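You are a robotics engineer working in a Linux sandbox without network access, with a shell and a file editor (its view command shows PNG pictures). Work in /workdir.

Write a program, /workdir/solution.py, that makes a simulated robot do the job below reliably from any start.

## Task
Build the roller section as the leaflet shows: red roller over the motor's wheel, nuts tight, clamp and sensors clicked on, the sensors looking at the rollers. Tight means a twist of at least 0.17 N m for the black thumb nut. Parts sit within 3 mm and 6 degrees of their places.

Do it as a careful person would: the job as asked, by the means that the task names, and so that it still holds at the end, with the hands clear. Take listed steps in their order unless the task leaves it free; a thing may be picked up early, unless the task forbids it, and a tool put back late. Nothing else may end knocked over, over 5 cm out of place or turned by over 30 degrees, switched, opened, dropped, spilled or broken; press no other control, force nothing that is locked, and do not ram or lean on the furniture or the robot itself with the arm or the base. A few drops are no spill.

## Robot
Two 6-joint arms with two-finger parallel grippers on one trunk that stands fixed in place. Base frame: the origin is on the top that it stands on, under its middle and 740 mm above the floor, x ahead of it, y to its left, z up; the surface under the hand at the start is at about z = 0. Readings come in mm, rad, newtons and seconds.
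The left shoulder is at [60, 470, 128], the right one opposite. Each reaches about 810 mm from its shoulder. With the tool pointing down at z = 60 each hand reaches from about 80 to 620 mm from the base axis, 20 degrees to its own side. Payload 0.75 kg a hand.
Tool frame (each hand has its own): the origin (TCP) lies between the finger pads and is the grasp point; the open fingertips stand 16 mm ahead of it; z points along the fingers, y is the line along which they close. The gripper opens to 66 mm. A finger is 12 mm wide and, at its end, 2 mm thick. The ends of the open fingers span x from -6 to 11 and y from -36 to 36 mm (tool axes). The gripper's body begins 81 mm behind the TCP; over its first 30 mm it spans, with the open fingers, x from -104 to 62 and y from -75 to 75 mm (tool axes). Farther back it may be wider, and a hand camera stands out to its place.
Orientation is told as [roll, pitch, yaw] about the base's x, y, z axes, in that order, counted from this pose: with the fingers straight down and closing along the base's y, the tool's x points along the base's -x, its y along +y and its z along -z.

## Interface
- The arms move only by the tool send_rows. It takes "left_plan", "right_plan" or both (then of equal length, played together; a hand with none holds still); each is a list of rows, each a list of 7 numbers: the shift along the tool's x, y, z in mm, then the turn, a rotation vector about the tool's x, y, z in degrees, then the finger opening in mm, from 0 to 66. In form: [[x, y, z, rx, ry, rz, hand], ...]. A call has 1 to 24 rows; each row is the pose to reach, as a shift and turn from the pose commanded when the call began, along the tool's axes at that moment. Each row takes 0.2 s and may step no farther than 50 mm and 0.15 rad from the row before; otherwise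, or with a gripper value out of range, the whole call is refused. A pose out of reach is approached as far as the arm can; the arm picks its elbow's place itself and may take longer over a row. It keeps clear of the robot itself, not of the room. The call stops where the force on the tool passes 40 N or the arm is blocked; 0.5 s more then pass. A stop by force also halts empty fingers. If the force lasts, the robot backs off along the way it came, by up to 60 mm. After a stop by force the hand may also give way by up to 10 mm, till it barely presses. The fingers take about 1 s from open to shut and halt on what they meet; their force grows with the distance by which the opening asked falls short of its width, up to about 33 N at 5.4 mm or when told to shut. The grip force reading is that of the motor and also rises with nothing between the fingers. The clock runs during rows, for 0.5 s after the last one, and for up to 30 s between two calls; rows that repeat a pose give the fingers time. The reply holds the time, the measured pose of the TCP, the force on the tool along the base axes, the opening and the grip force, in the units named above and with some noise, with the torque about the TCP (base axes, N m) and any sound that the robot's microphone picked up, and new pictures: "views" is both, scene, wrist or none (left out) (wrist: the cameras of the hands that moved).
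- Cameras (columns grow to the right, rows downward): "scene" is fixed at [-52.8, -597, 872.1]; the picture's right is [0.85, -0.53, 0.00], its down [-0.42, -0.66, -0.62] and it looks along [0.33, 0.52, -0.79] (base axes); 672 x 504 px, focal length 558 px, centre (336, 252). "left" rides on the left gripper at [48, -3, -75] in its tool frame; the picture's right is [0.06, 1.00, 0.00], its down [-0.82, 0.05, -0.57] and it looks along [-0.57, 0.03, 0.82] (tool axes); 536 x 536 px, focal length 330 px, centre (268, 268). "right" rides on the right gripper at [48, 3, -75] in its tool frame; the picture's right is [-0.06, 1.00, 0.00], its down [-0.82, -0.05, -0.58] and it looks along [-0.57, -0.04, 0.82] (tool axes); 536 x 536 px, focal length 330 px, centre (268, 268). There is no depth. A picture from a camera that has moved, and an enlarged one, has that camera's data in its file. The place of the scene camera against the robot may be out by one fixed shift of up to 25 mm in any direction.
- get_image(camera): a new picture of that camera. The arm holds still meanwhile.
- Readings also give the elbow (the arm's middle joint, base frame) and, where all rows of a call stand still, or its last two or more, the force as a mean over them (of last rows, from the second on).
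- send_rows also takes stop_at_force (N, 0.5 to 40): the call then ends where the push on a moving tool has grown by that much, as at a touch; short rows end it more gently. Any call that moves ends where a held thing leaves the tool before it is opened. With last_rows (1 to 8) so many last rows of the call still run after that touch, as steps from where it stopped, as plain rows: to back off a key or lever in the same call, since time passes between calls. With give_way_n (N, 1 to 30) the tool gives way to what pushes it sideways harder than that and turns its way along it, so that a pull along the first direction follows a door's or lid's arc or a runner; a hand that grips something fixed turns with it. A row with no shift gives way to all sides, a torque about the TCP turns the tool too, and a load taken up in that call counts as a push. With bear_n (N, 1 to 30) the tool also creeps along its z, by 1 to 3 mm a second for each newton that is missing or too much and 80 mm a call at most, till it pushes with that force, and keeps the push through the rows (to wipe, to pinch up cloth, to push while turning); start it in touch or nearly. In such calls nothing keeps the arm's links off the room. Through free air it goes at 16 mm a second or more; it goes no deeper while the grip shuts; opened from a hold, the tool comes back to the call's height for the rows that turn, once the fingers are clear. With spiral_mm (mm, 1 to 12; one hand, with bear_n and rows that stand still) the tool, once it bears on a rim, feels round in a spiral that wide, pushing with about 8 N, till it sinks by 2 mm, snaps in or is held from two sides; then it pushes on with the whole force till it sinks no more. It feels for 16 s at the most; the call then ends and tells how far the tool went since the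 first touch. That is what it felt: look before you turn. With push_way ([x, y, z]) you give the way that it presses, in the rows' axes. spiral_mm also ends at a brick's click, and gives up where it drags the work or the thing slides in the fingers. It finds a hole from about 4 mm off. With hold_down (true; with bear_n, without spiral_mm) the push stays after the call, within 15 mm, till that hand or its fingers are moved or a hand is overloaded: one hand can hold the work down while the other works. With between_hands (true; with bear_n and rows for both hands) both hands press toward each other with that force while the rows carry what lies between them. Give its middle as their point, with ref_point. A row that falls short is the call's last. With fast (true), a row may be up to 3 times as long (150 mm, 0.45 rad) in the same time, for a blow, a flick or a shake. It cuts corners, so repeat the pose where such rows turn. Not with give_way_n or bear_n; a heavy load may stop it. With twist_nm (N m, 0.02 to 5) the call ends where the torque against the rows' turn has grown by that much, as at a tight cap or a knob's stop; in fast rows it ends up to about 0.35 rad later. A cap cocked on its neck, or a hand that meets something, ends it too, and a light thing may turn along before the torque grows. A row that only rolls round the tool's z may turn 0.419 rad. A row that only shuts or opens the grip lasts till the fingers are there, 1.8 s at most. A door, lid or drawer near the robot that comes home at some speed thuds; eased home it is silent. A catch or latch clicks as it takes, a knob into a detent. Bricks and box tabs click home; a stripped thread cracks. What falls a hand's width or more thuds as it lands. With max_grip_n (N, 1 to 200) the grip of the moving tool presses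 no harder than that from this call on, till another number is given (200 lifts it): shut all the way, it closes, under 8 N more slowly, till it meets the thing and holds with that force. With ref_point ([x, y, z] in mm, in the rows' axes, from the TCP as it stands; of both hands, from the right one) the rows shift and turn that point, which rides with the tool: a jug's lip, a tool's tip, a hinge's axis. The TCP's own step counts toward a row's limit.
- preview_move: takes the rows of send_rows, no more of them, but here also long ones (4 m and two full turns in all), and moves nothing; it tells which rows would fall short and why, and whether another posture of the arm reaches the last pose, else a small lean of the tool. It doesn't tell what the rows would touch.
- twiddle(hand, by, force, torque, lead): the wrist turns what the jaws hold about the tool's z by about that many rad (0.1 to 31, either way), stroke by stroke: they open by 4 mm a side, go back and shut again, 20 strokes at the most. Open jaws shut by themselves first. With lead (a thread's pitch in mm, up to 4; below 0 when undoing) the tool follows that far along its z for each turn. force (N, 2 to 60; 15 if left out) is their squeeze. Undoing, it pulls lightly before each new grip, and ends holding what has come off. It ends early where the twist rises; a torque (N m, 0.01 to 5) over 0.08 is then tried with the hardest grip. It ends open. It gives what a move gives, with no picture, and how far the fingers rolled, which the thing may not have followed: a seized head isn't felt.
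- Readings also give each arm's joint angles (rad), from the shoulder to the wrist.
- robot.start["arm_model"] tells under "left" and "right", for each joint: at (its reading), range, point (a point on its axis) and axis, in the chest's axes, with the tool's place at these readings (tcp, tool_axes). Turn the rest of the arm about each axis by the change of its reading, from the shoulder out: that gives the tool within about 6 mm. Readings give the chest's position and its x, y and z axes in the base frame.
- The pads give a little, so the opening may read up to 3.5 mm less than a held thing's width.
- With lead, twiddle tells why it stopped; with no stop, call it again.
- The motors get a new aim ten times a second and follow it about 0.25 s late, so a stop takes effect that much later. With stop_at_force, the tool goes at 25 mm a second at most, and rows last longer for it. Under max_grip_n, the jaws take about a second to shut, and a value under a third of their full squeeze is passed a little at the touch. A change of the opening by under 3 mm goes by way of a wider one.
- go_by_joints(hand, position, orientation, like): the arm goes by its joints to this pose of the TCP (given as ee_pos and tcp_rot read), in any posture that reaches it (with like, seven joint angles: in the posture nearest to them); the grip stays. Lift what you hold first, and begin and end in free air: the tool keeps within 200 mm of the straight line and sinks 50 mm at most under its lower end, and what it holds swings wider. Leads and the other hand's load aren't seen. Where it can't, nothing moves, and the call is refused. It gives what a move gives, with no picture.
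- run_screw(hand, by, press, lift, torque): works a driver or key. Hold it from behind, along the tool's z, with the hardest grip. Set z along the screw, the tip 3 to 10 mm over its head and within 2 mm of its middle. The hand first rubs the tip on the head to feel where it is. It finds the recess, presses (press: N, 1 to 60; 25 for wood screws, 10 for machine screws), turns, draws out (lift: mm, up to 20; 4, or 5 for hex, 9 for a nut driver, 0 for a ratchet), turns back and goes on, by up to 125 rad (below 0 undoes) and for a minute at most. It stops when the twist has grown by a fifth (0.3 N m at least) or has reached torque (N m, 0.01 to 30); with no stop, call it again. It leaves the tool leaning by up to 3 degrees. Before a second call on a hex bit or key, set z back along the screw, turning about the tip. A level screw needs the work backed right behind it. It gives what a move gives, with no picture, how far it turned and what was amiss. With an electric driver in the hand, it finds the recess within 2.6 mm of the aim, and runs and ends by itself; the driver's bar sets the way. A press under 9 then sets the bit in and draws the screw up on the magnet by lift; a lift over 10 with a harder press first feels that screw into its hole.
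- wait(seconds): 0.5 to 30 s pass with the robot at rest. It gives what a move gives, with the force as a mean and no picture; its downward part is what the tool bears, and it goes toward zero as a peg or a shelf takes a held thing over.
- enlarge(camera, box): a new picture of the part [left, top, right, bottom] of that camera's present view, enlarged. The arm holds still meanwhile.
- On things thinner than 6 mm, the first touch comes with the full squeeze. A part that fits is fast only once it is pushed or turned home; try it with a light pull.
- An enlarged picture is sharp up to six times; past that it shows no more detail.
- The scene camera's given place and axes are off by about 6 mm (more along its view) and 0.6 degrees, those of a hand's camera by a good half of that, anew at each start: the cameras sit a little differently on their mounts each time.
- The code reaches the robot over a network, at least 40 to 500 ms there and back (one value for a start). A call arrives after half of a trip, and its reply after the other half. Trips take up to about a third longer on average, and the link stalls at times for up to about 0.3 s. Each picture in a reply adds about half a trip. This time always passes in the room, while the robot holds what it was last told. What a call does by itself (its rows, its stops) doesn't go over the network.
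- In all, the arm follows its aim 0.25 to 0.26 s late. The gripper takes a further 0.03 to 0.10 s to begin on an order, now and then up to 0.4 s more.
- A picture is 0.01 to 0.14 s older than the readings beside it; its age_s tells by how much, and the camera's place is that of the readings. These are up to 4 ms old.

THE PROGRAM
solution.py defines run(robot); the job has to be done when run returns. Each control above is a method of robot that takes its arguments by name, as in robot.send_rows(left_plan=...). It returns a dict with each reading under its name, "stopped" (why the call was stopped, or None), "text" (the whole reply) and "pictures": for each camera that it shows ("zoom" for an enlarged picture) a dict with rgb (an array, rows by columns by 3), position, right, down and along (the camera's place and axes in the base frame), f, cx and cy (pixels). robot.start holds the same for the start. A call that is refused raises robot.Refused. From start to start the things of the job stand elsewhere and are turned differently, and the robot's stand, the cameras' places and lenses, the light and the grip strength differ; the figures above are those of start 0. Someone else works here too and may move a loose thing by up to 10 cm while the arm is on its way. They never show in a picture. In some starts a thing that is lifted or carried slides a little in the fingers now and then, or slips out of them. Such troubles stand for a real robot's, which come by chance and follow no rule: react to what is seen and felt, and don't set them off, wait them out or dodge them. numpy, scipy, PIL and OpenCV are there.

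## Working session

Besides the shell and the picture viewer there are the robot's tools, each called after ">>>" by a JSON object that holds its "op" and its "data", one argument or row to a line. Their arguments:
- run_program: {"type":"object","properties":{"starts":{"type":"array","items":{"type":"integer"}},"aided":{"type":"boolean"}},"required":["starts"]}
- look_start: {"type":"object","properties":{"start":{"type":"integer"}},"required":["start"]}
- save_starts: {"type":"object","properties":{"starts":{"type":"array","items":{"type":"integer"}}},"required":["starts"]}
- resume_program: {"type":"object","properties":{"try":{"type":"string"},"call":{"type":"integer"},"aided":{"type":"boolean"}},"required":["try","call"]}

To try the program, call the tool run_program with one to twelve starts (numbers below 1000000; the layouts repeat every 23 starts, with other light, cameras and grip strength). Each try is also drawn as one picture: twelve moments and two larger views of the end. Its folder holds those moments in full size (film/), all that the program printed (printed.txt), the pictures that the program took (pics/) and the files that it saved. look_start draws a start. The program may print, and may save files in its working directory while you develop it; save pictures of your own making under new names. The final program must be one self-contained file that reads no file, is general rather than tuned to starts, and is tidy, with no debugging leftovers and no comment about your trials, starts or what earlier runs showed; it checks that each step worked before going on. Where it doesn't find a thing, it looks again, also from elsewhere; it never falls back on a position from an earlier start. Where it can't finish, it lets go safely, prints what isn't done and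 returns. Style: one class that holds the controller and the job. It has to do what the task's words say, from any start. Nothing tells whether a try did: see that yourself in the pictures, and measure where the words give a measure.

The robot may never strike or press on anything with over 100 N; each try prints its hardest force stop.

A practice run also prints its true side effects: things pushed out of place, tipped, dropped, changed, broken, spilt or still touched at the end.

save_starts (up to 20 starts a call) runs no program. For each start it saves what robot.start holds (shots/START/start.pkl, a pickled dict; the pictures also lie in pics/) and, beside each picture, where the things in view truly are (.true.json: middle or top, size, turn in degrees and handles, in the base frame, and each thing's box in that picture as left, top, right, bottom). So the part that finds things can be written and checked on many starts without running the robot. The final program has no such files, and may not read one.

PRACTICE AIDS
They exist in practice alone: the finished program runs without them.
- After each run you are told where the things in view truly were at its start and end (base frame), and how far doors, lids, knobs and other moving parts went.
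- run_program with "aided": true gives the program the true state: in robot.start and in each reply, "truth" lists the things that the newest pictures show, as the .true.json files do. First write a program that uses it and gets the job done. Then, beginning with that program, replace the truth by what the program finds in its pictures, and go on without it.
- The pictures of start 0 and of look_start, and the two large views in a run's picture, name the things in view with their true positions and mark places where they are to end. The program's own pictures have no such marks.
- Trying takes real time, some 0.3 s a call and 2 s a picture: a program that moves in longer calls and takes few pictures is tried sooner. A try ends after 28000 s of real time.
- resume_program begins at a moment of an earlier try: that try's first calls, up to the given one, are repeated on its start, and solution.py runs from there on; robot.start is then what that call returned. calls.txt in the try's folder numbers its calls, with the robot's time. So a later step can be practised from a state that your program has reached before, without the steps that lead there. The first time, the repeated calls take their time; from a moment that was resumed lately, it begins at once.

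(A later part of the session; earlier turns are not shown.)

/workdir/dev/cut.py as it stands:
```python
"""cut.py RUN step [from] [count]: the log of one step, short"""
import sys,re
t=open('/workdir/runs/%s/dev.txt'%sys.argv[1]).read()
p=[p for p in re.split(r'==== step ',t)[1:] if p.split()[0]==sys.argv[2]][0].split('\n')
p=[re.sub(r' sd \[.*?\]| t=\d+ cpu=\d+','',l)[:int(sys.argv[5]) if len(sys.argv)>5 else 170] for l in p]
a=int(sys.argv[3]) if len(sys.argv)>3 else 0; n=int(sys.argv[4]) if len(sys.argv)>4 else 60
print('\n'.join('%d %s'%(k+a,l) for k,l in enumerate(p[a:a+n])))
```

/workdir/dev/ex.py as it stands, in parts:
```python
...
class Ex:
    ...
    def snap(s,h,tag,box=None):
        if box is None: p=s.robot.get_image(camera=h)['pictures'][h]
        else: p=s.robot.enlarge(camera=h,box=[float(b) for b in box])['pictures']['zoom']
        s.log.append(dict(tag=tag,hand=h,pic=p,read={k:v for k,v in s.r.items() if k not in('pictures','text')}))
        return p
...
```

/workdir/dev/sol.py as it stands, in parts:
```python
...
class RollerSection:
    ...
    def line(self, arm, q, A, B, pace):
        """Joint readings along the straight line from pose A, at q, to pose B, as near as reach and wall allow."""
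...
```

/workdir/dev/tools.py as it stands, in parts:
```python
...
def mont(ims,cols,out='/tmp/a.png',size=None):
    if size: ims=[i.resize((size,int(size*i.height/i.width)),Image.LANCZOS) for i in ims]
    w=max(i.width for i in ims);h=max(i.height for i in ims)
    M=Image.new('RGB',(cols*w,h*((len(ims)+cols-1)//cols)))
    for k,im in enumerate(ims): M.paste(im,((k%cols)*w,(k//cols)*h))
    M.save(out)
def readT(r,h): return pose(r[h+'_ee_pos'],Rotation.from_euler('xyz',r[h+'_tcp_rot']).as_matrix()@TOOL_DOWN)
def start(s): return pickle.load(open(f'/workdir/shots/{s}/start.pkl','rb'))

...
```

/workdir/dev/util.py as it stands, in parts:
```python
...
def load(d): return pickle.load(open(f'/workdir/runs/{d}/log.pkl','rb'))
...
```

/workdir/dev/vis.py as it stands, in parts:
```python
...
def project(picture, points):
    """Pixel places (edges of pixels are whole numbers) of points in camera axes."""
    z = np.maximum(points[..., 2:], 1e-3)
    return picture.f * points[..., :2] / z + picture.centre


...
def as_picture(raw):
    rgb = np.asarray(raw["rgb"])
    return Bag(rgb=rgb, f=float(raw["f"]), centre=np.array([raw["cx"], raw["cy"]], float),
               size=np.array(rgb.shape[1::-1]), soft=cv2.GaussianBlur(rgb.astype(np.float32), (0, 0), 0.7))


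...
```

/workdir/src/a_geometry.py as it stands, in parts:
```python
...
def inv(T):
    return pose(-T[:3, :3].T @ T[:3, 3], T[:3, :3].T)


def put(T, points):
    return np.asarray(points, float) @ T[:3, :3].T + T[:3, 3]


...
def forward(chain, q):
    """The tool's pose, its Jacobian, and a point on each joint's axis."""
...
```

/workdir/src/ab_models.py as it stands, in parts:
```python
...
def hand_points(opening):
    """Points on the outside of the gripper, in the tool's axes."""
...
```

```bash
cd /workdir; for r in 020_start26 020_start32 021_start67 022_start86 024_start94 024_start86; do echo "== $r"; tail -3 runs/$r/printed.txt | cut -c1-200; done; grep -A14 "#576 send_rows" runs/021_start67/dev.txt | cut -c1-150;  grep -A14 "#442 send_rows" runs/022_start86/dev.txt | cut -c1-150; cat dev/t62.py
```

```text
== 020_start26
[0 the left arm didn't get there: stopped in row 10 (left hand): the held thing left the tool; the commanded pose is now the measured one]
[0 the motor doesn't go onto its seat]
0 1 2 3 4 5 6 7 8 9 10 11 12 13 14 15 16 17 18 19 
== 020_start32
[0 FAILED] 1 2 3 4 5 [6 the nut has slid too far in the fingers]
6 7 8 9 [10 the left arm didn't get there: stopped in row 8 (left hand): the held thing left the tool; the commanded pose is now the measured one]
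10 11 12 13 14 15 16 17 18 19 
== 021_start67
1 2 [3 the left arm didn't get ther]
3 4 5 6 7 8 9 10 [11 the steel roller has slid to]
11 12 13 14 15 16 17 18 19 
== 022_start86
[12 the left arm didn't get ther]
[12 the left arm didn't get ther]
Stopped, as the left arm didn't get there: out of reach. Not mounted: steel roller, red roller, rail, rail, stop, stop, sensor, sensor
== 024_start94
[3 no pink frame is found]
[3 no pink frame is found]
Stopped, as no pink frame is found. Not mounted: pink frame, nut, nut, nut, nut, steel roller, steel roller, steel roller, steel roller, steel roller, red roller, rail, rail, stop, stop, sensor, senso
== 024_start86
[7 no nut is found]
[7 no nut is found]
Stopped, as no nut is found. Not mounted: nut, steel roller, steel roller, steel roller, steel roller, steel roller, red roller, rail, rail, stop, stop, sensor, sensor
   #576 send_rows: stopped in row 8 (left hand): the held thing left the tool; the commanded pose is now the measured one stopped in row 8 (left hand)
  !! insert: the left arm didn't get there: stopped in row 8 (left hand): the held thing left the tool; the commanded pose is now the measured one
  !!! mount RuntimeError the left arm didn't get there: stopped in row 8 (left hand): the held thing left the tool; the commanded pose is now the meas
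#576 t=1242 cpu=93 recover
#576 t=1242 cpu=93 release left
   #577 fingers 18.0 -> 17.9 0.1
#578 t=1246 cpu=93 start_afresh left 25
==== again 3 pink frame call 580
#580 t=1250 cpu=93 fetch pink frame 
#580 t=1250 cpu=93 search  
   pic [583] l plate sup 0.91 n 79 move [0.11 -0.39 0.23 | -0.01 -0.03 -0.03] sd [0.16 0.12 0.62 | 0.11 0.12 0.05] 
   pic [583] l pink frame sup 0.87 n 200 move [-2.68 0.98 0.67 | -0.24 -0.01 -0.38] sd [0.18 0.19 0.43 | 0.20 0.18 0.08] 
   pic [583] l pink frame sup 0.87 n 200 move [-2.24 3.79 0.67 | -0.25 -0.01 -0.37] sd [0.18 0.19 0.43 | 0.20 0.18 0.08] 
#583 t=1258 cpu=94 pick left pink frame cost 1.10 [483.38 233.82 56.67 | -0.18 -0.20 89.54] w 8 at [483.6  230.83   0.67] aside 0 
   pic [585] l pink frame sup 0.97 n 161 move [0.65 0.72 -0.34 | 0.30 0.02 0.01] sd [0.49 0.06 0.72 | 0.15 0.28 0.05] 
   #442 send_rows: stopped in row 8 (left hand): the held thing left the tool; the commanded pose is now the measured one stopped in row 8 (left hand)
  !! insert: the left arm didn't get there: stopped in row 8 (left hand): the held thing left the tool; the commanded pose is now the measured one
  !!! mount RuntimeError the left arm didn't get there: stopped in row 8 (left hand): the held thing left the tool; the commanded pose is now the meas
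#442 t=860 cpu=106 recover
#442 t=860 cpu=106 release left
   #443 fingers 18.0 -> 17.9 0.1
#444 t=863 cpu=106 start_afresh left 25
==== again 3 pink frame call 446
#446 t=867 cpu=106 fetch pink frame 
#446 t=867 cpu=106 search  
   pic [449] l plate sup 0.92 n 108 move [0.00 0.00 -0.55 | 0.12 0.02 -0.07] sd [0.17 0.13 0.55 | 0.10 0.12 0.06] 
   pic [449] l pink frame sup 0.82 n 174 move [1.36 0.58 1.28 | 0.08 -0.04 1.18] sd [0.19 0.21 0.48 | 0.20 0.17 0.08] 
#449 t=873 cpu=107 pick left pink frame cost 0.41 [468.24 187.67 57.28 | -0.04 0.09 -88.91] w 8 at [468.1  190.71   1.28] aside 0 
   pic [452] l pink frame sup 0.88 n 163 move [-2.61 0.75 2.60 | 0.43 -0.08 0.02] sd [0.47 0.06 0.66 | 0.15 0.26 0.05] 
   pic [454] l pink frame sup 0.87 n 182 move [0.11 -0.28 -0.44 | -0.15 -0.07 0.05] sd [0.34 0.05 0.42 | 0.09 0.18 0.04] 
from tools import *
import re
for d in sorted(glob.glob('/workdir/runs/%s*'%sys.argv[1])):
    r=Run(d.split('/')[-1]); last=None; out=[]
    for m in r.meas:
        if not m['taken'] or m['name'] in('plate','fingers') or m['held']!=m['name']: continue
        T=m['mount']@m['T']
        if last is not None and last[0]==m['name'] and m['n'][0]-last[2]<12:
            b=between(last[1],T)
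            if length(b[:3])>1.8 or length(b[3:])>np.radians(5): out.append('   %d %s %s %s sup %.2f'%(m['n'][0],m['name'],b[:3].round(1),np.degrees(b[3:]).round(0),m['support']))
        last=(m['name'],T,m['n'][0])
    print(d[-7:]); print('\n'.join(out))
```

View /workdir/runs/024_start94/film.png

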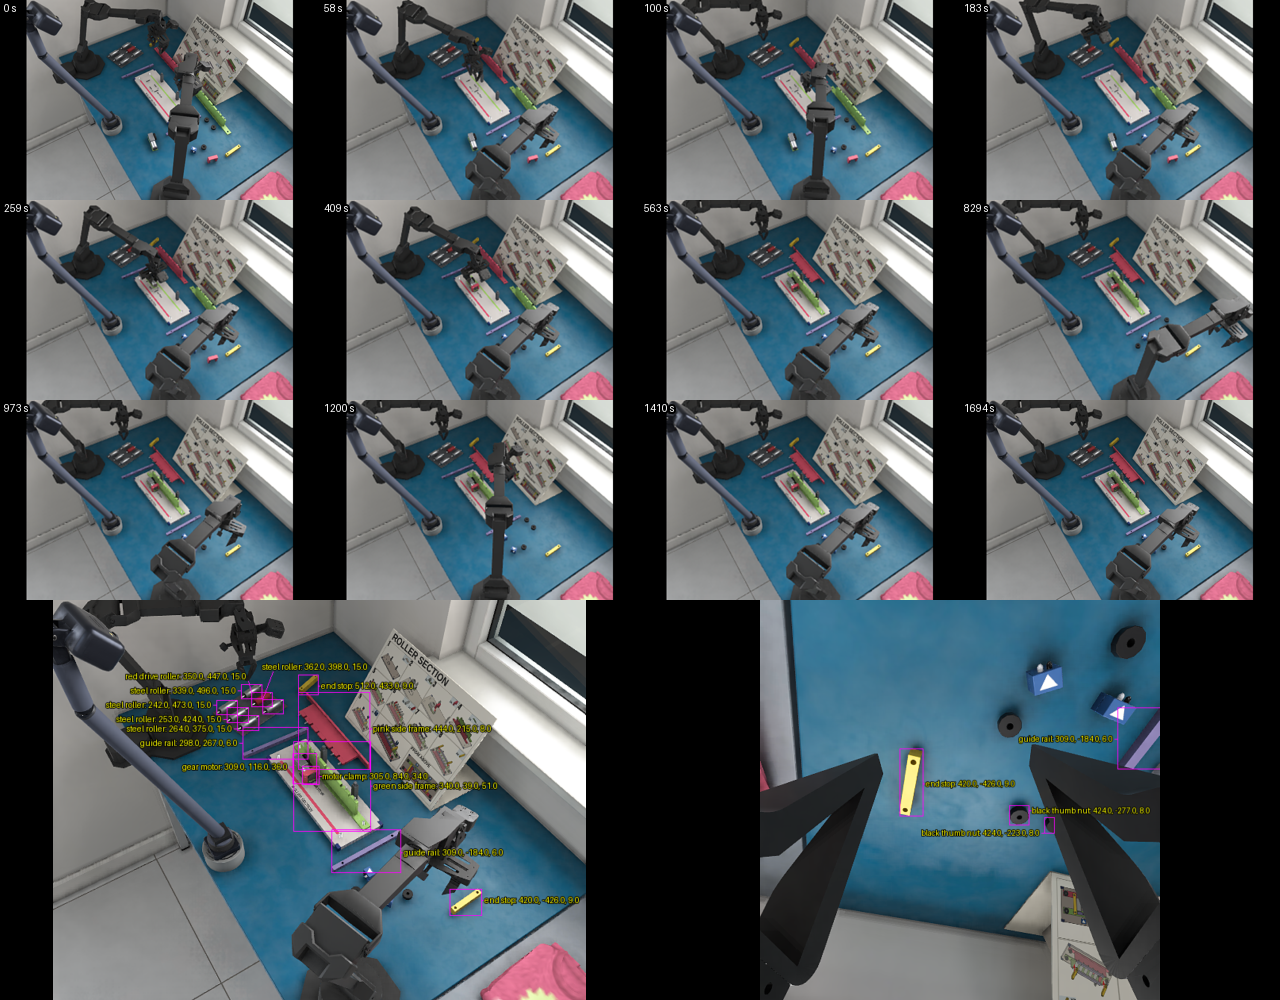

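```bash
cd /workdir; grep -B14 -A22 "#1394 send_rows" runs/024_start89/dev.txt | cut -c1-220; cd dev; python - <<'E'
from tools import *
L=pickle.load(open('/workdir/runs/024_start89/log.pkl','rb'))
for n,name,k,rep in L['calls']:
    if 1391<=n<=1398:
        print(n,name,len(k.get('right_plan',k.get('left_plan',[]))),rep['right_ee_pos'],rep['right_tcp_rot'],rep['right_ft_force'],rep['right_joint angles'],rep['right_elbow'],rep['stopped'])
        if n==1394: print(np.array(k['right_plan']).round(1)); print(rep['text'][:900])
E
```

```text
   pic [1388] r plate sup 0.92 n 69 move [-0.06 0.20 -0.08 | 0.02 0.02 -0.05] sd [0.23 0.09 0.39 | 0.16 0.11 0.06] 
   pic [1388] r pink frame sup 0.74 n 54 move [0.03 -0.04 -0.02 | 0.04 0.01 0.04] sd [0.23 0.08 0.37 | 0.15 0.11 0.04] 
   pic [1388] r rail sup 0.87 n 116 move [-0.05 0.00 0.02 | 0.04 0.39 -0.03] sd [0.80 0.18 0.46 | 0.90 0.20 0.04] 
   pic [1388] r rail sup 0.87 n 111 move [0.35 0.01 0.16 | 0.09 0.46 -0.03] sd [2.00 0.36 1.13 | 1.88 0.30 0.04] wide
   held in plate [1.29 -36.25 60.42 | 0.04 0.02 -0.12] F [-4.9, -13.0, -1.5] w 10.9
#1388 t=2223 cpu=179 release right
   #1389 fingers 22.0 -> 22.1 0.0
#1390 t=2227 cpu=179 inspect right rail
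   pic [1392] r plate sup 0.94 n 75 move [0.08 -0.20 -0.01 | -0.03 -0.02 0.05] sd [0.38 0.15 0.44 | 0.13 0.10 0.05] 
   pic [1392] r rail sup 0.95 n 121 move [0.41 -0.97 -0.40 | 2.23 -0.02 -0.10] sd [0.57 0.34 0.57 | 1.74 0.26 0.05] 
   pic [1392] r rail sup 0.95 n 121 move [1.00 -0.96 -0.11 | 2.32 0.15 -0.11] sd [1.77 1.19 1.69 | 6.15 0.60 0.05] wide
==== step 16 stop call 1392
#1392 t=2229 cpu=179 fetch stop 
#1392 t=2229 cpu=180 pick right stop cost 4.01 [588.43 -384.74 21.00 | 0.00 0.00 10.77] w 14 at [ 585.48 -385.3    -0.  ] aside 0 
   #1394 send_rows: stopped in row 9 (right hand): the force on the tool passed its limit at 40 N (the readings are from after the stop); the commanded pose is now the measured one stopped in row 9 (right hand): the forc
  !! fetch: the right arm didn't get there: stopped in row 9 (right hand): the force on the tool passed its limit at 40 N (the readings are from after the stop); the commanded pose is now the measured one
  !!! mount RuntimeError the right arm didn't get there: stopped in row 9 (right hand): the force on the tool passed its limit at 40 N (the readings are from after the stop); the commanded pose is now the measured one
#1394 t=2238 cpu=181 recover
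#1394 t=2238 cpu=181 start_afresh right 25
==== again 16 stop call 1396
#1396 t=2241 cpu=181 fetch stop 
#1396 t=2241 cpu=181 pick right stop cost 5.38 [581.78 -386.01 22.87 | 2.26 -23.93 10.61] w 14 at [ 585.48 -385.3    -0.  ] aside 0 
   pic [1398] r stop sup 0.82 n 118 move [-0.05 0.56 -0.60 | -0.03 -0.00 -0.09] sd [0.08 0.27 0.37 | 0.21 0.25 0.08] 
   pic [1398] r stop sup 0.83 n 118 move [0.00 0.08 -0.11 | 0.05 -0.00 0.00] sd [0.08 0.24 0.32 | 0.20 0.25 0.06] 
   pic [1400] r stop sup 0.81 n 155 move [0.27 -0.28 0.02 | -0.02 0.07 -0.03] sd [0.07 0.19 0.24 | 0.14 0.22 0.06] 
   pic [1402] r stop sup 0.82 n 160 move [0.06 0.02 -0.18 | 0.05 0.08 0.01] sd [0.07 0.19 0.19 | 0.11 0.19 0.06] 
   #1406 servo 4 calls from [-0.15 -1.46 1.39 | 0.04 -0.19 -0.09] to [0.45 0.23 0.60 | 0.32 0.24 0.39]
   #1407 fingers 0 -> 12.8 19.5
   pic [1408] r stop sup 0.79 n 129 move [-0.02 0.08 -0.01 | 0.06 0.04 -0.08] sd [0.09 0.20 0.19 | 0.13 0.26 0.08] 
   picked True
#1408 t=2260 cpu=182 insert right  
   pic [1411] r plate sup 0.93 n 52 move [0.20 -0.60 -0.12 | -0.04 0.04 -0.04] sd [0.15 0.42 0.61 | 0.16 0.15 0.12] 
   pic [1411] r pink frame sup 0.81 n 41 move [-0.06 0.37 0.43 | -0.24 0.05 -0.06] sd [0.10 0.21 0.43 | 0.06 0.09 0.07] 
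   pic [1411] r green frame sup 0.71 n 35 move [0.03 -0.05 0.20 | 0.05 -0.05 0.01] sd [0.10 0.18 0.29 | 0.06 0.06 0.05] 
   pic [1411] r stop sup 0.81 n 122 move [-0.12 0.06 -0.01 | 0.03 0.48 0.04] sd [0.11 0.21 0.19 | 0.15 0.35 0.09] 
   pic [1411] r stop sup 0.80 n 121 move [-0.14 0.09 -0.04 | 0.05 0.58 0.05] sd [0.12 0.28 0.25 | 0.17 0.38 0.09] wide
   held in plate [117.03 0.63 92.60 | 0.33 0.26 -0.85] F [1.4, 2.9, -0.7] w 12.8
1391 send_rows 5 [263.5, 42.9, 151.9] [0.01, -0.148, 1.573] [0.3, 2.3, -1.6] [1.169, 0.634, 0.0, 0.887, 0.066, 1.491, -0.407] [149.5, -260.4, 333.4] None
1392 send_rows 1 [263.7, 43.2, 152.1] [0.009, -0.15, 1.573] [1.8, 5.9, 1.5] [1.169, 0.634, 0.0, 0.887, 0.066, 1.487, -0.407] [149.5, -260.4, 333.4] None
1393 send_rows 20 [459.5, -378.8, 120.3] [0.007, -0.026, 0.206] [-9.2, -2.0, -2.0] [0.222, 0.202, 0.0, 1.672, 0.007, 1.241, 0.012] [175.5, -448.1, 412.4] None
1394 send_rows 13 [576.3, -378.0, 100.1] [0.007, -0.011, 0.188] [3.0, 2.0, 5.6] [0.175, 0.628, 0.0, 1.063, 0.007, 1.442, -0.016] [277.2, -433.5, 334.0] stopped in row 9 (right hand): the force on the tool passed its limit at 40 N (the readings are from after the stop); the commanded pose is now the measured one
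[[ -13.5   -3.     3.1    0.    -0.    -0.    66. ]
 [ -30.3   -6.6    6.9    0.    -0.1   -0.    66. ]
 [ -49.9  -11.    11.3    0.1   -0.1   -0.    66. ]
 [ -70.7  -15.5   16.     0.1   -0.2   -0.    66. ]
 [ -90.3  -19.8   20.3    0.1   -0.2   -0.    66. ]
 [-106.9  -23.5   24.     0.1   -0.2   -0.1   66. ]
 [-120.3  -26.4   26.9    0.1   -0.3   -0.1   66. ]
 [-131.4  -28.9   29.4    0.1   -0.3   -0.1   66. ]
 [-127.4  -28.8   47.4    0.1    0.5   -0.    66. ]
 [-127.   -28.9   59.     0.1    0.5   -0.    66. ]
 [-127.   -28.9   59.     0.1    0.5   -0.    66. ]
 [-127.   -28.9   59.     0.1    0.5   -0.    66. ]
 [-130.1  -27.7   48.4    0.    -0.7    0.2   66. ]]
t: 2238.0
left_ee_pos: [283.4, 395.8, 193.6]
left_tcp_rot: [-0.071, 0.01, -0.314]
left_ft_force: [0.4, -0.1, -0.2]
left_wrist_torque: [0.0, -0.02, -0.02]
left_width: 65.2
left_finger_force: 0.1
left_joint angles: [0.26, -0.393, 0.0, 2.082, 0.072, 1.468, -0.063]
left_elbow: [0.8, 486.4, 426.2]
right_ee_pos: [576.3, -378.0, 100.1]
right_tcp_rot: [0.007, -0.011, 0.188]
right_ft_force: [3.0, 2.0, 5.6]
right_wrist_torque: [0.02, -1.66, -0.09]
right_width: 66.3
right_finger_force: 0.2
right_joint angles: [0.175, 0.628, 0.0, 1.063, 0.007, 1.442, -0.016]
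right_elbow: [277.2, -433.5, 334.0]
right joints allow a turn about the tool's z of: [2.967, -2.967]
chest position: [-0.0, -0.1, 128.0]
chest axes: [[1.0, 0.0001, 0.0002], [-0.0001, 1.0, 0.0], [-0.0002, 0.0, 1.0]]
stops so far: 1, the hardest at 40 N
stopped in row 9 (right hand): the force on the tool passed its limit at 40 N (the readings are
1395 send_rows 8 [579.3, -378.1, 137.6] [0.005, -0.046, 0.197] [-9.0, -2.3, -3.1] [0.173, 0.6, 0.0, 0.986, 0.007, 1.511, -0.026] [276.1, -431.5, 342.6] None
1396 go_by_joints 0 [579.3, -378.1, 137.7] [0.005, -0.046, 0.197] [-1.3, 0.1, -1.9] [0.173, 0.6, 0.0, 0.986, 0.007, 1.511, -0.026] [276.1, -431.5, 342.6] None
1397 send_rows 14 [584.2, -385.6, 74.6] [-0.002, -0.447, 0.205] [-4.3, 0.1, -0.3] [0.152, 0.403, 0.0, 1.6, 0.033, 0.693, -0.073] [231.1, -445.6, 381.4] None
1398 send_rows 1 [584.3, -385.3, 74.7] [0.0, -0.447, 0.203] [-1.6, 0.8, -1.0] [0.152, 0.403, 0.0, 1.599, 0.037, 0.693, -0.075] [231.1, -445.6, 381.4] None
```

```bash
cd /workdir/dev; python cut.py 024_start86 0 0 400 150 | grep -v "plate sup\|wide" | awk 'NR<75'
```

```text
0 0 motor call 61
1 #61 fetch motor 
2 #61 relays  
3 #61 pick right motor cost 6.01 [164.11 -244.56 25.00 | 0.00 0.00 88.85] w 24 at [ 164.27 -236.56    0.  ] aside 0 RELAY
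4    pic [64] r motor sup 0.84 n 113 move [-0.61 -0.61 0.91 | 0.08 0.16 0.33] 
5    pic [64] r motor sup 0.42 n 110 move [0.37 1.17 -0.51 | -0.11 -0.10 0.76] 
6    pic [64] r motor sup 0.84 n 113 move [-0.61 -0.61 0.91 | 0.08 0.16 0.33] 
7    pic [64] r motor sup 0.83 n 115 move [0.02 0.01 0.11 | 0.04 0.03 0.01] 
8    pic [66] r motor sup 0.73 n 141 move [0.04 -0.06 0.38 | 0.08 0.12 -0.10] 
9    pic [68] r motor sup 0.72 n 172 move [-0.01 0.00 -0.21 | -0.02 0.08 -0.03] 
10    #69 servo 1 calls from [0.68 -1.01 -0.15 | 0.07 -0.17 -0.19] to [-0.63 -0.42 -0.16 | 0.08 -0.14 -0.12]
11    #70 fingers 0 -> 23.1 32.7
12    pic [71] r motor sup 0.69 n 147 move [-0.02 -0.12 -0.08 | 0.02 0.04 0.14] 
13    picked True
14 #71 set_down right 
15    pic [73] r motor sup 0.78 n 148 move [0.10 0.12 -0.21 | 0.46 -0.29 0.04] 
17 #74 release right
18 #76 pick left motor cost 1.90 [165.08 -14.41 25.00 | 0.00 0.00 -89.72] w 24 at [165.01  -0.41   0.  ] aside 0 
19    pic [81] l motor sup 0.90 n 120 move [1.46 -0.04 -0.57 | 0.06 -0.38 -0.03] 
20    pic [81] l motor sup 0.25 n 118 move [-0.74 0.99 -0.27 | 0.03 -0.02 0.09] 
21    pic [81] l motor sup 0.90 n 120 move [1.46 -0.04 -0.57 | 0.06 -0.38 -0.03] 
22    pic [81] l motor sup 0.90 n 116 move [0.10 0.02 -0.11 | 0.02 -0.22 -0.01] 
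23    pic [83] l motor sup 0.92 n 148 move [0.07 0.08 0.22 | -0.08 -0.09 0.05] 
24    pic [85] l motor sup 0.83 n 210 move [-0.15 0.20 0.31 | -0.07 0.15 0.07] 
25    #86 servo 1 calls from [0.61 -0.54 0.70 | 0.14 0.02 0.13] to [-0.25 0.36 0.59 | 0.34 0.33 -0.06]
26    #87 fingers 0 -> 22.9 33.1
27    pic [88] l motor sup 0.83 n 197 move [-0.15 -0.27 0.04 | -0.12 0.24 0.23] 
28    picked True
29 #88 insert left  
31    pic [90] l motor sup 0.76 n 178 move [-0.59 0.13 0.53 | 1.08 0.76 0.27] 
33    held in plate [-79.31 -0.13 27.44 | 0.82 1.35 0.32] F [0.1, -0.2, -2.7] w 22.9
35    pic [92] l motor sup 0.77 n 176 move [-0.14 0.02 0.16 | 0.11 0.12 0.04] 
37    held in plate [-75.86 0.05 10.94 | 0.06 0.06 0.23] F [0.7, -0.3, -2.5] w 22.9
38    #94 servo 2 calls from [-0.09 0.17 -5.92 | -0.06 0.06 -0.23] to [-0.16 0.85 -3.68 | -0.01 -0.03 -0.02]
39 #94 dip left 8.181251339492416
40 #95 dip left 4.120220899485705
42    pic [97] l motor sup 0.76 n 164 move [0.93 -0.01 -0.54 | 0.22 -2.67 0.20] 
44    held in plate [-74.44 0.16 3.72 | -0.02 -2.37 0.28] F [-0.9, 1.8, 1.0] w 22.9
45 #97 dip left -6.931555560333572
46 #98 dip left -3.3190529624007237
47 #99 dip left -2.978868379037543
49    pic [101] l motor sup 0.77 n 171 move [0.05 0.10 -0.02 | 0.23 -0.40 -0.02] 
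51    held in plate [-72.77 1.37 9.48 | 0.79 -3.46 0.19] F [5.7, -9.5, -1.1] w 22.9
52    #106 servo 5 calls from [-1.11 1.76 -5.35 | 3.45 0.83 -0.19] to [-0.68 0.26 -3.78 | 1.00 -0.54 0.05]
54    pic [107] l motor sup 0.77 n 170 move [-0.06 0.06 0.07 | 0.16 0.04 -0.00] 
56    held in plate [-75.24 0.71 8.49 | -0.35 -0.99 -0.02] F [3.6, -5.0, -2.0] w 22.9
57    #113 servo 6 calls from [-0.85 0.34 -3.75 | 0.99 -0.34 0.02] to [-0.63 0.21 -2.89 | 0.89 -0.47 -0.03]
58 #113 dip left 7.160065882185364
59 #114 dip left 5.707859316823985
61    pic [116] l motor sup 0.76 n 166 move [-0.02 0.04 0.04 | 0.14 -0.02 0.02] 
63    held in plate [-75.29 0.53 6.43 | -0.19 -0.69 0.26] F [-2.1, 2.6, 0.9] w 22.9
64 #116 dip left -3.0484299598488764
66    pic [118] l motor sup 0.77 n 168 move [-0.08 0.04 0.09 | 0.12 0.08 0.01] 
68    held in plate [-73.94 1.05 9.95 | 0.19 -1.13 0.37] F [-0.2, 1.0, -1.8] w 22.9
69    #126 servo 8 calls from [-1.08 2.28 -5.25 | 1.13 0.20 -0.37] to [-0.67 0.61 -3.27 | 0.49 -0.01 0.12]
71    pic [127] l motor sup 0.77 n 166 move [-0.03 0.03 0.04 | 0.08 0.01 0.01] 
73    held in plate [-75.97 0.54 8.38 | 0.06 -0.50 -0.09] F [1.0, -1.9, -3.0] w 22.9
74    #127 servo 0 calls from [-0.49 0.52 -3.51 | 0.50 0.06 0.09] to [-0.49 0.52 -3.51 | 0.50 0.06 0.09]
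75 #127 dip left 7.879018046277455
76 #128 dip left 6.122842458072821
78    pic [130] l motor sup 0.75 n 164 move [-0.03 0.02 0.04 | 0.08 0.04 0.01] 
80    held in plate [-76.34 0.69 6.61 | -0.05 -0.03 0.15] F [1.9, -4.3, 2.1] w 22.9
82    pic [131] l motor sup 0.75 n 163 move [-0.03 0.02 0.03 | 0.07 0.03 -0.00] 
84    held in plate [-76.39 0.71 6.65 | 0.03 -0.01 0.14] F [2.8, -3.8, 3.4] w 22.9
85    #135 servo 4 calls from [-0.73 -1.10 -1.66 | 0.01 0.03 -0.14] to [-0.50 0.54 -3.97 | 0.56 -0.01 -0.02]
86 #135 dip left 8.325649000690756
87 #136 dip left 4.721101636802999
89    pic [138] l motor sup 0.75 n 172 move [0.48 -0.01 -0.30 | 0.12 -1.42 0.11] 
91    held in plate [-75.12 -0.57 4.78 | -0.31 -1.44 0.16] F [-2.2, 3.5, -1.0] w 22.9
92 #138 dip left -5.22776003087294
94    pic [140] l motor sup 0.76 n 167 move [0.01 0.03 0.02 | 0.09 -0.15 -0.01] 
96    held in plate [-73.51 0.71 10.15 | 0.28 -2.29 0.11] F [0.0, 3.0, -3.5] w 22.9
97    #157 servo 17 calls from [-0.04 1.54 -5.74 | 2.29 0.31 -0.11] to [-0.44 -0.22 -6.20 | 1.69 0.39 0.03]
98 #157 dip left 10.246524023650661
```

View /workdir/runs/024_start89/film.png

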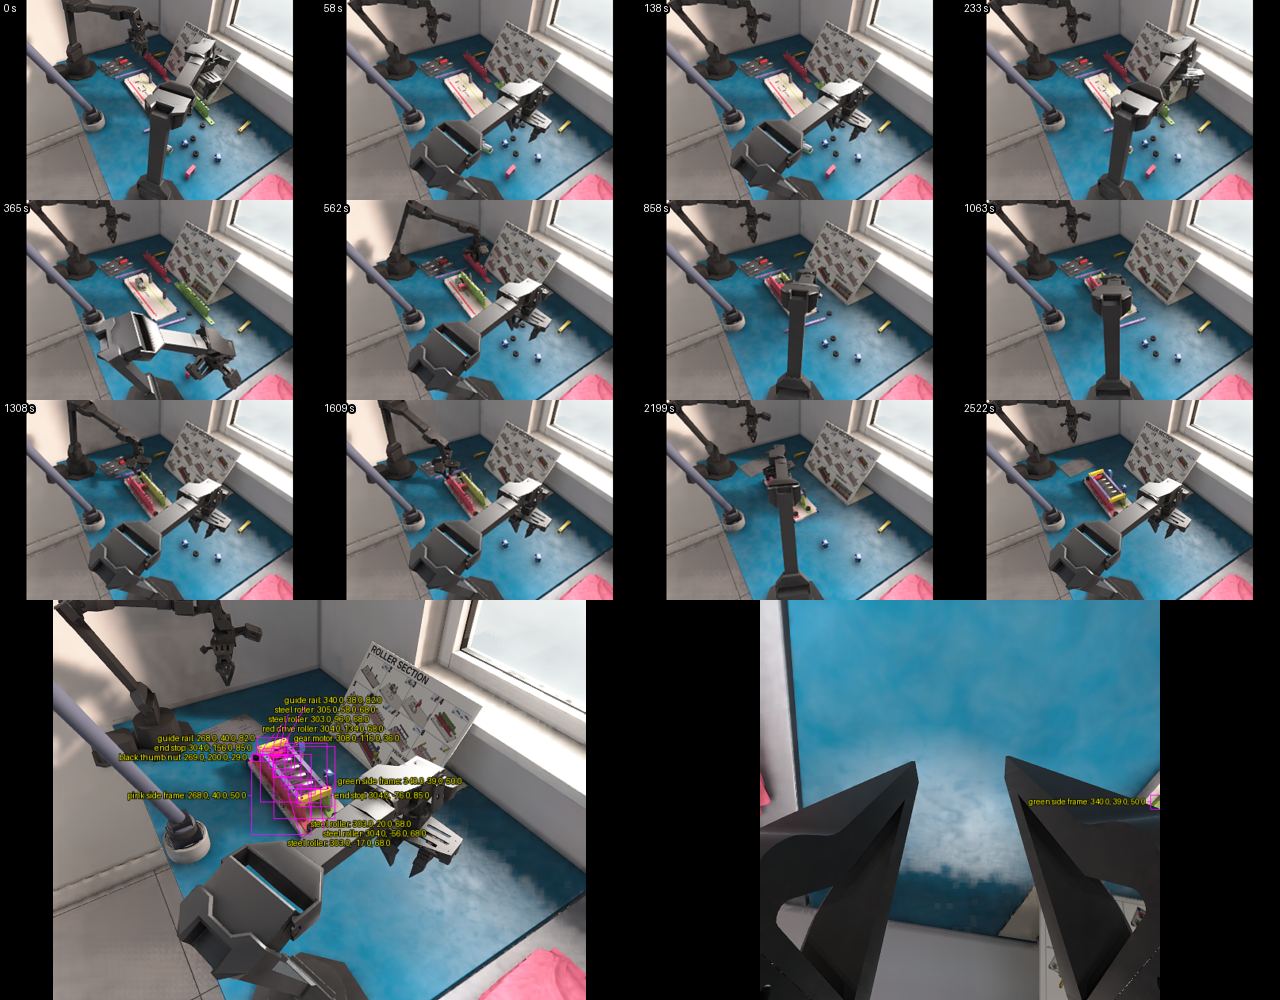

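```bash
cd /workdir/dev; python - <<'E'
from tools import *
# how far out did hands go without trouble
rows=[]
for d in sorted(glob.glob('/workdir/runs/02[0124]*')):
    try: L=pickle.load(open(d+'/log.pkl','rb'))
    except: continue
    best={}
    for n,name,k,rep in L['calls']:
        for s in ('left','right'):
            if s+'_ee_pos' not in rep: continue
            T=readT(rep,s); P=put(T,hand_points(66.0)); i=P[:,0].argmax()
            if P[i,0]>655 and P[i,0]>best.get(s,(0,))[0]: best[s]=(P[i,0],n,P[i].round(),T[:3,3].round(),np.degrees(rep[s+'_tcp_rot']).round(),rep['stopped'] is not None)
    for s,b in best.items(): print(d[-11:],int(d.split('start')[1])%23,s,*b[1:])
E
```

```text
020_start26 3 right 46 [ 655. -418.  361.] [ 527. -397.  231.] [1. 9. 3.] False
020_start26 3 left 1549 [702. 461. 189.] [592. 463.  41.] [ 1.  1. 14.] False
020_start31 8 right 1329 [ 713. -347.  219.] [ 645. -330.  107.] [  0. -23.   7.] False
020_start32 9 right 45 [ 656. -418.  363.] [ 524. -404.  236.] [-3. 12.  1.] False
020_start32 9 left 1946 [679. 360. 294.] [614. 312. 218.] [ -4. -25. -59.] False
020_start33 10 left 1367 [673. 455. 139.] [526. 503.  38.] [ -4.  21. -31.] False
020_start34 11 right 47 [ 656. -390.  356.] [ 522. -408.  231.] [ 1. 12. -1.] False
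020_start34 11 left 1211 [712. 408. 158.] [613. 432.  74.] [  0.  -4. -27.] False
020_start35 12 right 2370 [ 660. -364.  351.] [ 530. -388.  223.] [-2. 10. -2.] False
020_start35 12 left 2287 [676. 504. 255.] [615. 452. 178.] [ -3. -28. -58.] False
020_start36 13 right 133 [ 657. -372.  363.] [ 527. -397.  235.] [-1. 11. -1.] False
020_start36 13 left 2443 [693. 356. 145.] [588. 377.  67.] [  0.  -0. -25.] False
020_start37 14 right 45 [ 660. -415.  368.] [ 537. -394.  232.] [1. 7. 2.] False
020_start37 14 left 54 [656. 409. 368.] [530. 396. 235.] [ 3.  9. -1.] False
020_start39 16 left 1293 [702. 403.  98.] [599. 435.  20.] [  3.   1. -28.] False
020_start40 17 right 2256 [ 668. -354.  168.] [ 561. -330.   21.] [ -1.   1. -28.] False
020_start40 17 left 2287 [684. 344. 148.] [582. 376.  68.] [  1.  -1. -30.] False
020_start43 20 right 1816 [ 705. -384.  197.] [ 613. -378.  102.] [  0. -10.  12.] True
020_start43 20 left 1826 [689. 345. 219.] [580. 358.  72.] [-4.  2.  1.] False
020_start45 22 left 1431 [702. 343. 115.] [607. 333.  23.] [ -2.  -8. -11.] False
021_start54 8 right 1324 [ 676. -351.  185.] [ 623. -334.   64.] [ -1. -31.   8.] False
021_start55 9 left 1557 [674. 478. 150.] [569. 451.  75.] [-6. -1. -3.] False
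021_start55 9 right 1535 [ 655. -241.  112.] [ 561. -264.   22.] [-3. -6. 26.] False
021_start56 10 left 54 [656. 429. 370.] [529. 396. 241.] [-5.  9. -2.] False
021_start56 10 right 1294 [ 658. -319.  100.] [ 561. -275.   22.] [  2.   1. -36.] False
021_start58 12 right 1346 [ 677. -272.  114.] [ 584. -293.   22.] [-1. -8. -3.] False
021_start58 12 left 1368 [673. 431. 211.] [564. 472.  68.] [ -1.   3. -35.] False
021_start59 13 left 1262 [680. 360. 156.] [586. 377.  64.] [  1.  -8. -25.] False
021_start61 15 right 1202 [ 672. -316.  142.] [ 610. -295.   27.] [  2. -26.   6.] False
021_start61 15 left 1226 [681. 463. 178.] [613. 445.  66.] [  1. -22.  -3.] False
021_start63 17 right 1300 [ 669. -354.  216.] [ 561. -330.   68.] [ -2.   1. -28.] False
021_start63 17 left 1332 [683. 342. 147.] [582. 374.  67.] [  1.  -1. -30.] False
021_start64 18 right 2178 [ 672. -335.  196.] [ 565. -345.   47.] [-1.  1. 17.] False
021_start64 18 left 2303 [679. 416. 139.] [622. 440.  22.] [  8. -31.  11.] False
021_start65 19 left 1299 [658. 462. 187.] [547. 463.  40.] [-1.  2. 11.] False
021_start66 20 right 1452 [ 685. -390.  118.] [ 591. -383.   25.] [ 0. -9. 11.] False
021_start66 20 left 1495 [688. 346. 187.] [578. 359.  40.] [-3.  2.  2.] False
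021_start67 21 right 45 [ 661. -378.  355.] [ 530. -393.  226.] [ 3. 11. -1.] False
021_start68 22 left 1449 [687. 348. 144.] [605. 335.  41.] [ -2. -16. -10.] False
022_start84 15 left 1424 [663. 464. 185.] [611. 444.  64.] [  2. -30.  -4.] False
022_start85 16 left 1259 [702. 403. 149.] [600. 434.  70.] [  3.   0. -28.] False
024_start70 1 left 1627 [662. 418. 215.] [612. 406.  93.] [  2. -32. -13.] False
024_start89 20 right 1395 [ 683. -383.  220.] [ 579. -378.  138.] [ 0. -3. 11.] False
024_start89 20 left 1431 [688. 345. 167.] [578. 358.  20.] [-3.  2.  2.] False
024_start91 22 left 1405 [717. 340. 188.] [609. 332.  38.] [ -1.   0. -11.] False
024_start95 3 left 1409 [702. 460. 229.] [593. 462.  80.] [ 1.  1. 14.] False
```

```bash
cd /workdir/dev; cat > t100.py <<'E'
from tools import *
ims=[]
for s in map(int,sys.argv[1:]):
    st=start(s); raw=st['pictures']['scene']; p=as_picture(raw); im=Image.fromarray(np.asarray(raw['rgb'])); d=ImageDraw.Draw(im)
    V=inv(p.told)
    def L(a,b,c): d.line([tuple(x) for x in project(p,put(V,[a,b]))],fill=c)
    L((733,-700,0),(733,600,0),(255,255,0))
    for x,z,c in ((680,180,(255,0,0)),(680,150,(0,255,0)),(733,150,(0,0,255))): L((x,-700,z),(x,100,z),c)
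    for z,r in ((0,40),(40,40),(200,18)):
        for a in np.radians(np.arange(0,360,15)): L((r*np.cos(a),r*np.sin(a),z),(r*np.cos(a+.1),r*np.sin(a+.1),z),(255,0,255))
    print(s,p.told[:3,3].round())
    ims.append(im)
mont(ims,2)
E
python t100.py 20 8 1 15
```

```text
20 [ -942. -1464.  1293.]
8 [ -38. -654.  827.]
1 [ -81. -828. 1117.]
15 [ -337. -1168.  1208.]
```

View /tmp/a.png

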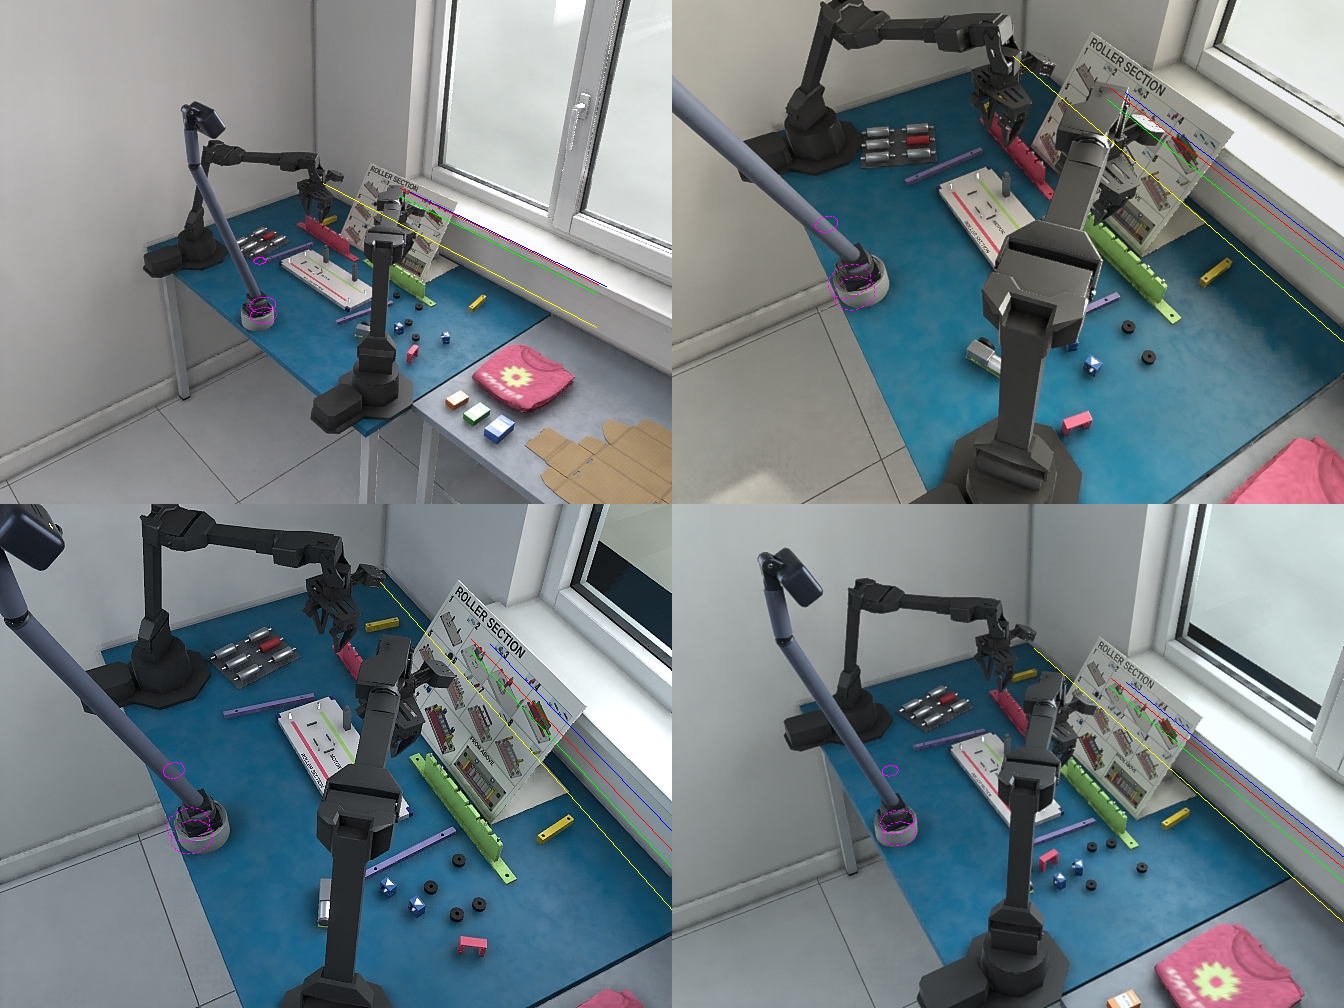

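```bash
cd /workdir/dev; cat > t101.py <<'E'
from tools import *
ser=[]
for d in sorted(glob.glob('/workdir/runs/02[0124]*')):
    try: L=pickle.load(open(d+'/log.pkl','rb'))
    except: continue
    ch=Bag(**L['chains']['right']); stopped={n for n,_,_,rep in L['calls'] if 'force' in str(rep['stopped'])}
    for dr in L['drive']:
        if dr['side']!='right': continue
        Q=np.vstack([dr['q0'],dr['path']]); P=np.array([put(forward(ch,q)[0],(-104,0,-81)) for q in Q])
        if P[:,0].max()>668 and P[:,2].min()<230:
            k=P[:,0]>660
            print(d[-11:],int(d.split('start')[1])%23,dr['n'],'STOP' if dr['n'] in stopped else '',' '.join('(%.0f,%.0f)'%(x,z) for x,y,z in P[k][::max(1,k.sum()//5)]), 'end (%.0f,%.0f,%.0f)'%tuple(P[-1]))
E
timeout 550 python t101.py | cut -c1-170
```

```text
020_start31 8 1324  (662,197) (678,197) (692,197) (704,197) (704,184) (704,172) end (704,-322,172)
020_start31 8 1326  (705,194) (705,187) (704,179) (704,168) (704,157) (703,149) (703,143) end (703,-323,143)
020_start31 8 1328 STOP (707,194) (707,187) (706,178) (705,167) (705,154) (704,142) (703,133) (703,126) end (703,-323,126)
020_start31 8 1329  (708,195) (708,199) (708,204) (708,211) (708,216) (708,220) end (708,-320,220)
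020_start31 8 1331  (709,222) (708,215) (705,204) (703,196) (703,184) (703,173) end (703,-324,173)
020_start31 8 1333  (703,194) (703,187) (703,179) (703,168) (703,158) (703,149) (703,143) end (703,-324,143)
020_start31 8 1335 STOP (706,194) (706,187) (705,178) (705,166) (704,154) (704,142) (703,133) (703,126) end (703,-324,126)
020_start31 8 1336  (708,195) (708,199) (708,204) (708,211) (708,216) (708,220) end (708,-322,220)
020_start31 8 1338  (708,222) (706,215) (704,204) (703,196) (703,184) (703,173) end (703,-324,173)
020_start31 8 1340  (704,194) (704,187) (704,179) (703,168) (703,157) (703,149) (703,143) end (703,-324,143)
020_start31 8 1342 STOP (706,194) (706,187) (705,178) (705,166) (704,154) (704,142) (703,133) (703,126) end (703,-324,126)
020_start31 8 1343  (707,195) (707,199) (707,204) (707,211) (707,216) (707,220) end (707,-323,220)
020_start31 8 1345  (706,219) (705,212) (704,203) (703,196) (703,184) (703,173) end (703,-324,173)
020_start31 8 1347  (704,194) (704,187) (703,179) (703,168) (703,158) (703,149) (703,143) end (703,-324,143)
020_start31 8 1349 STOP (706,194) (706,187) (705,178) (705,167) (704,154) (703,142) (703,133) (703,126) end (703,-324,126)
020_start31 8 1350  (707,195) (707,199) (707,204) (707,211) (707,216) (707,220) end (707,-323,220)
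020_start31 8 1352  (707,221) (706,214) (704,204) (703,196) (703,184) (703,173) end (703,-324,173)
020_start31 8 1354  (703,194) (703,187) (703,179) (703,168) (703,158) (703,149) (702,143) end (702,-323,143)
020_start31 8 1356 STOP (706,194) (706,187) (705,178) (705,167) (704,154) (703,142) (703,133) (702,126) end (702,-324,126)
020_start31 8 1357  (707,195) (707,199) (707,204) (707,211) (707,216) (707,220) end (707,-323,220)
020_start31 8 1360  (707,220) (694,220) (679,220) (661,220) end (386,-367,270)
020_start43 20 1799  (671,206) (683,206) (694,206) (694,191) (694,169) (694,154) end (694,-361,154)
020_start43 20 1801 STOP (695,199) (695,191) (695,181) (694,169) (694,155) (693,142) (693,132) (693,124) end (693,-362,124)
020_start43 20 1802  (696,200) (696,204) (696,209) (696,216) (696,221) (696,225) end (696,-362,225)
020_start43 20 1804  (695,230) (695,215) (694,193) (693,178) (693,166) (693,154) end (693,-362,154)
020_start43 20 1806 STOP (697,199) (697,191) (696,181) (695,168) (694,154) (694,142) (693,132) (693,124) end (693,-362,124)
020_start43 20 1807  (698,200) (698,204) (698,209) (698,216) (698,221) (698,225) end (698,-360,225)
020_start43 20 1809  (699,223) (697,210) (694,191) (693,177) (693,166) (693,154) end (693,-362,154)
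020_start43 20 1811 STOP (696,199) (696,191) (695,181) (695,168) (694,154) (694,142) (693,132) (693,124) end (693,-362,124)
020_start43 20 1812  (698,200) (698,204) (698,209) (698,216) (698,221) (698,225) end (698,-360,225)
020_start43 20 1814  (697,233) (696,217) (694,194) (693,177) (693,166) (693,154) end (693,-362,154)
020_start43 20 1816 STOP (696,199) (696,191) (695,181) (695,169) (694,155) (694,142) (693,132) (693,124) end (693,-362,124)
020_start43 20 1817  (699,200) (699,204) (699,209) (699,216) (699,221) (699,225) end (699,-360,225)
020_start43 20 1819  (699,226) (698,212) (695,192) (693,177) (693,166) (693,154) end (693,-362,154)
020_start43 20 1821 STOP (695,199) (695,191) (695,181) (694,168) (694,154) (693,141) (693,131) (693,123) end (693,-362,123)
020_start43 20 1822  (696,200) (696,204) (696,209) (696,216) (696,221) (696,225) end (696,-361,225)
020_start43 20 1825  (696,225) (684,225) (671,225) end (388,-361,275)
021_start54 8 1324  (669,217) (669,208) (669,196) (669,188) end (669,-327,188)
021_start54 8 1326  (671,187) (670,181) (669,172) (668,164) (668,158) end (668,-327,158)
021_start58 12 1342  (663,217) (674,217) (674,202) (674,180) (674,165) end (674,-294,165)
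021_start58 12 1344  (675,166) (675,160) (675,151) (675,141) (675,135) end (675,-297,135)
021_start58 12 1346  (675,136) (675,131) (675,123) (675,118) end (675,-297,118)
021_start58 12 1351  (675,118) (675,134) (675,157) (675,184) (675,207) (675,223) (663,223) end (396,-80,230)
021_start66 20 1443  (666,220) (678,220) (678,205) (678,183) (678,168) end (678,-365,168)
021_start66 20 1445  (678,171) (678,165) (678,155) (678,145) (678,138) end (678,-365,138)
021_start66 20 1447  (678,138) (678,133) (678,126) (678,121) end (678,-365,121)
021_start66 20 1449  (679,121) (679,120) end (679,-365,120)
021_start66 20 1450  (679,121) (679,119) end (679,-365,119)
021_start66 20 1453 STOP (680,121) (679,137) (679,160) (679,187) (679,210) (679,226) (668,226) end (395,-74,229)
021_start66 20 1454  (675,162) (675,166) (675,172) (675,178) (675,184) (675,187) end (675,-363,187)
021_start66 20 1457  (676,203) (676,210) (676,217) (665,217) end (160,126,146)
024_start89 20 1394 STOP (666,183) (680,180) (692,178) (692,166) (692,154) end (692,-360,154)
024_start89 20 1395  (678,182) (678,186) (678,191) (678,198) (678,203) (678,207) end (678,-359,207)
024_start89 20 1397  (678,223) (676,223) (673,223) (669,222) (664,222) end (642,-372,191)
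```

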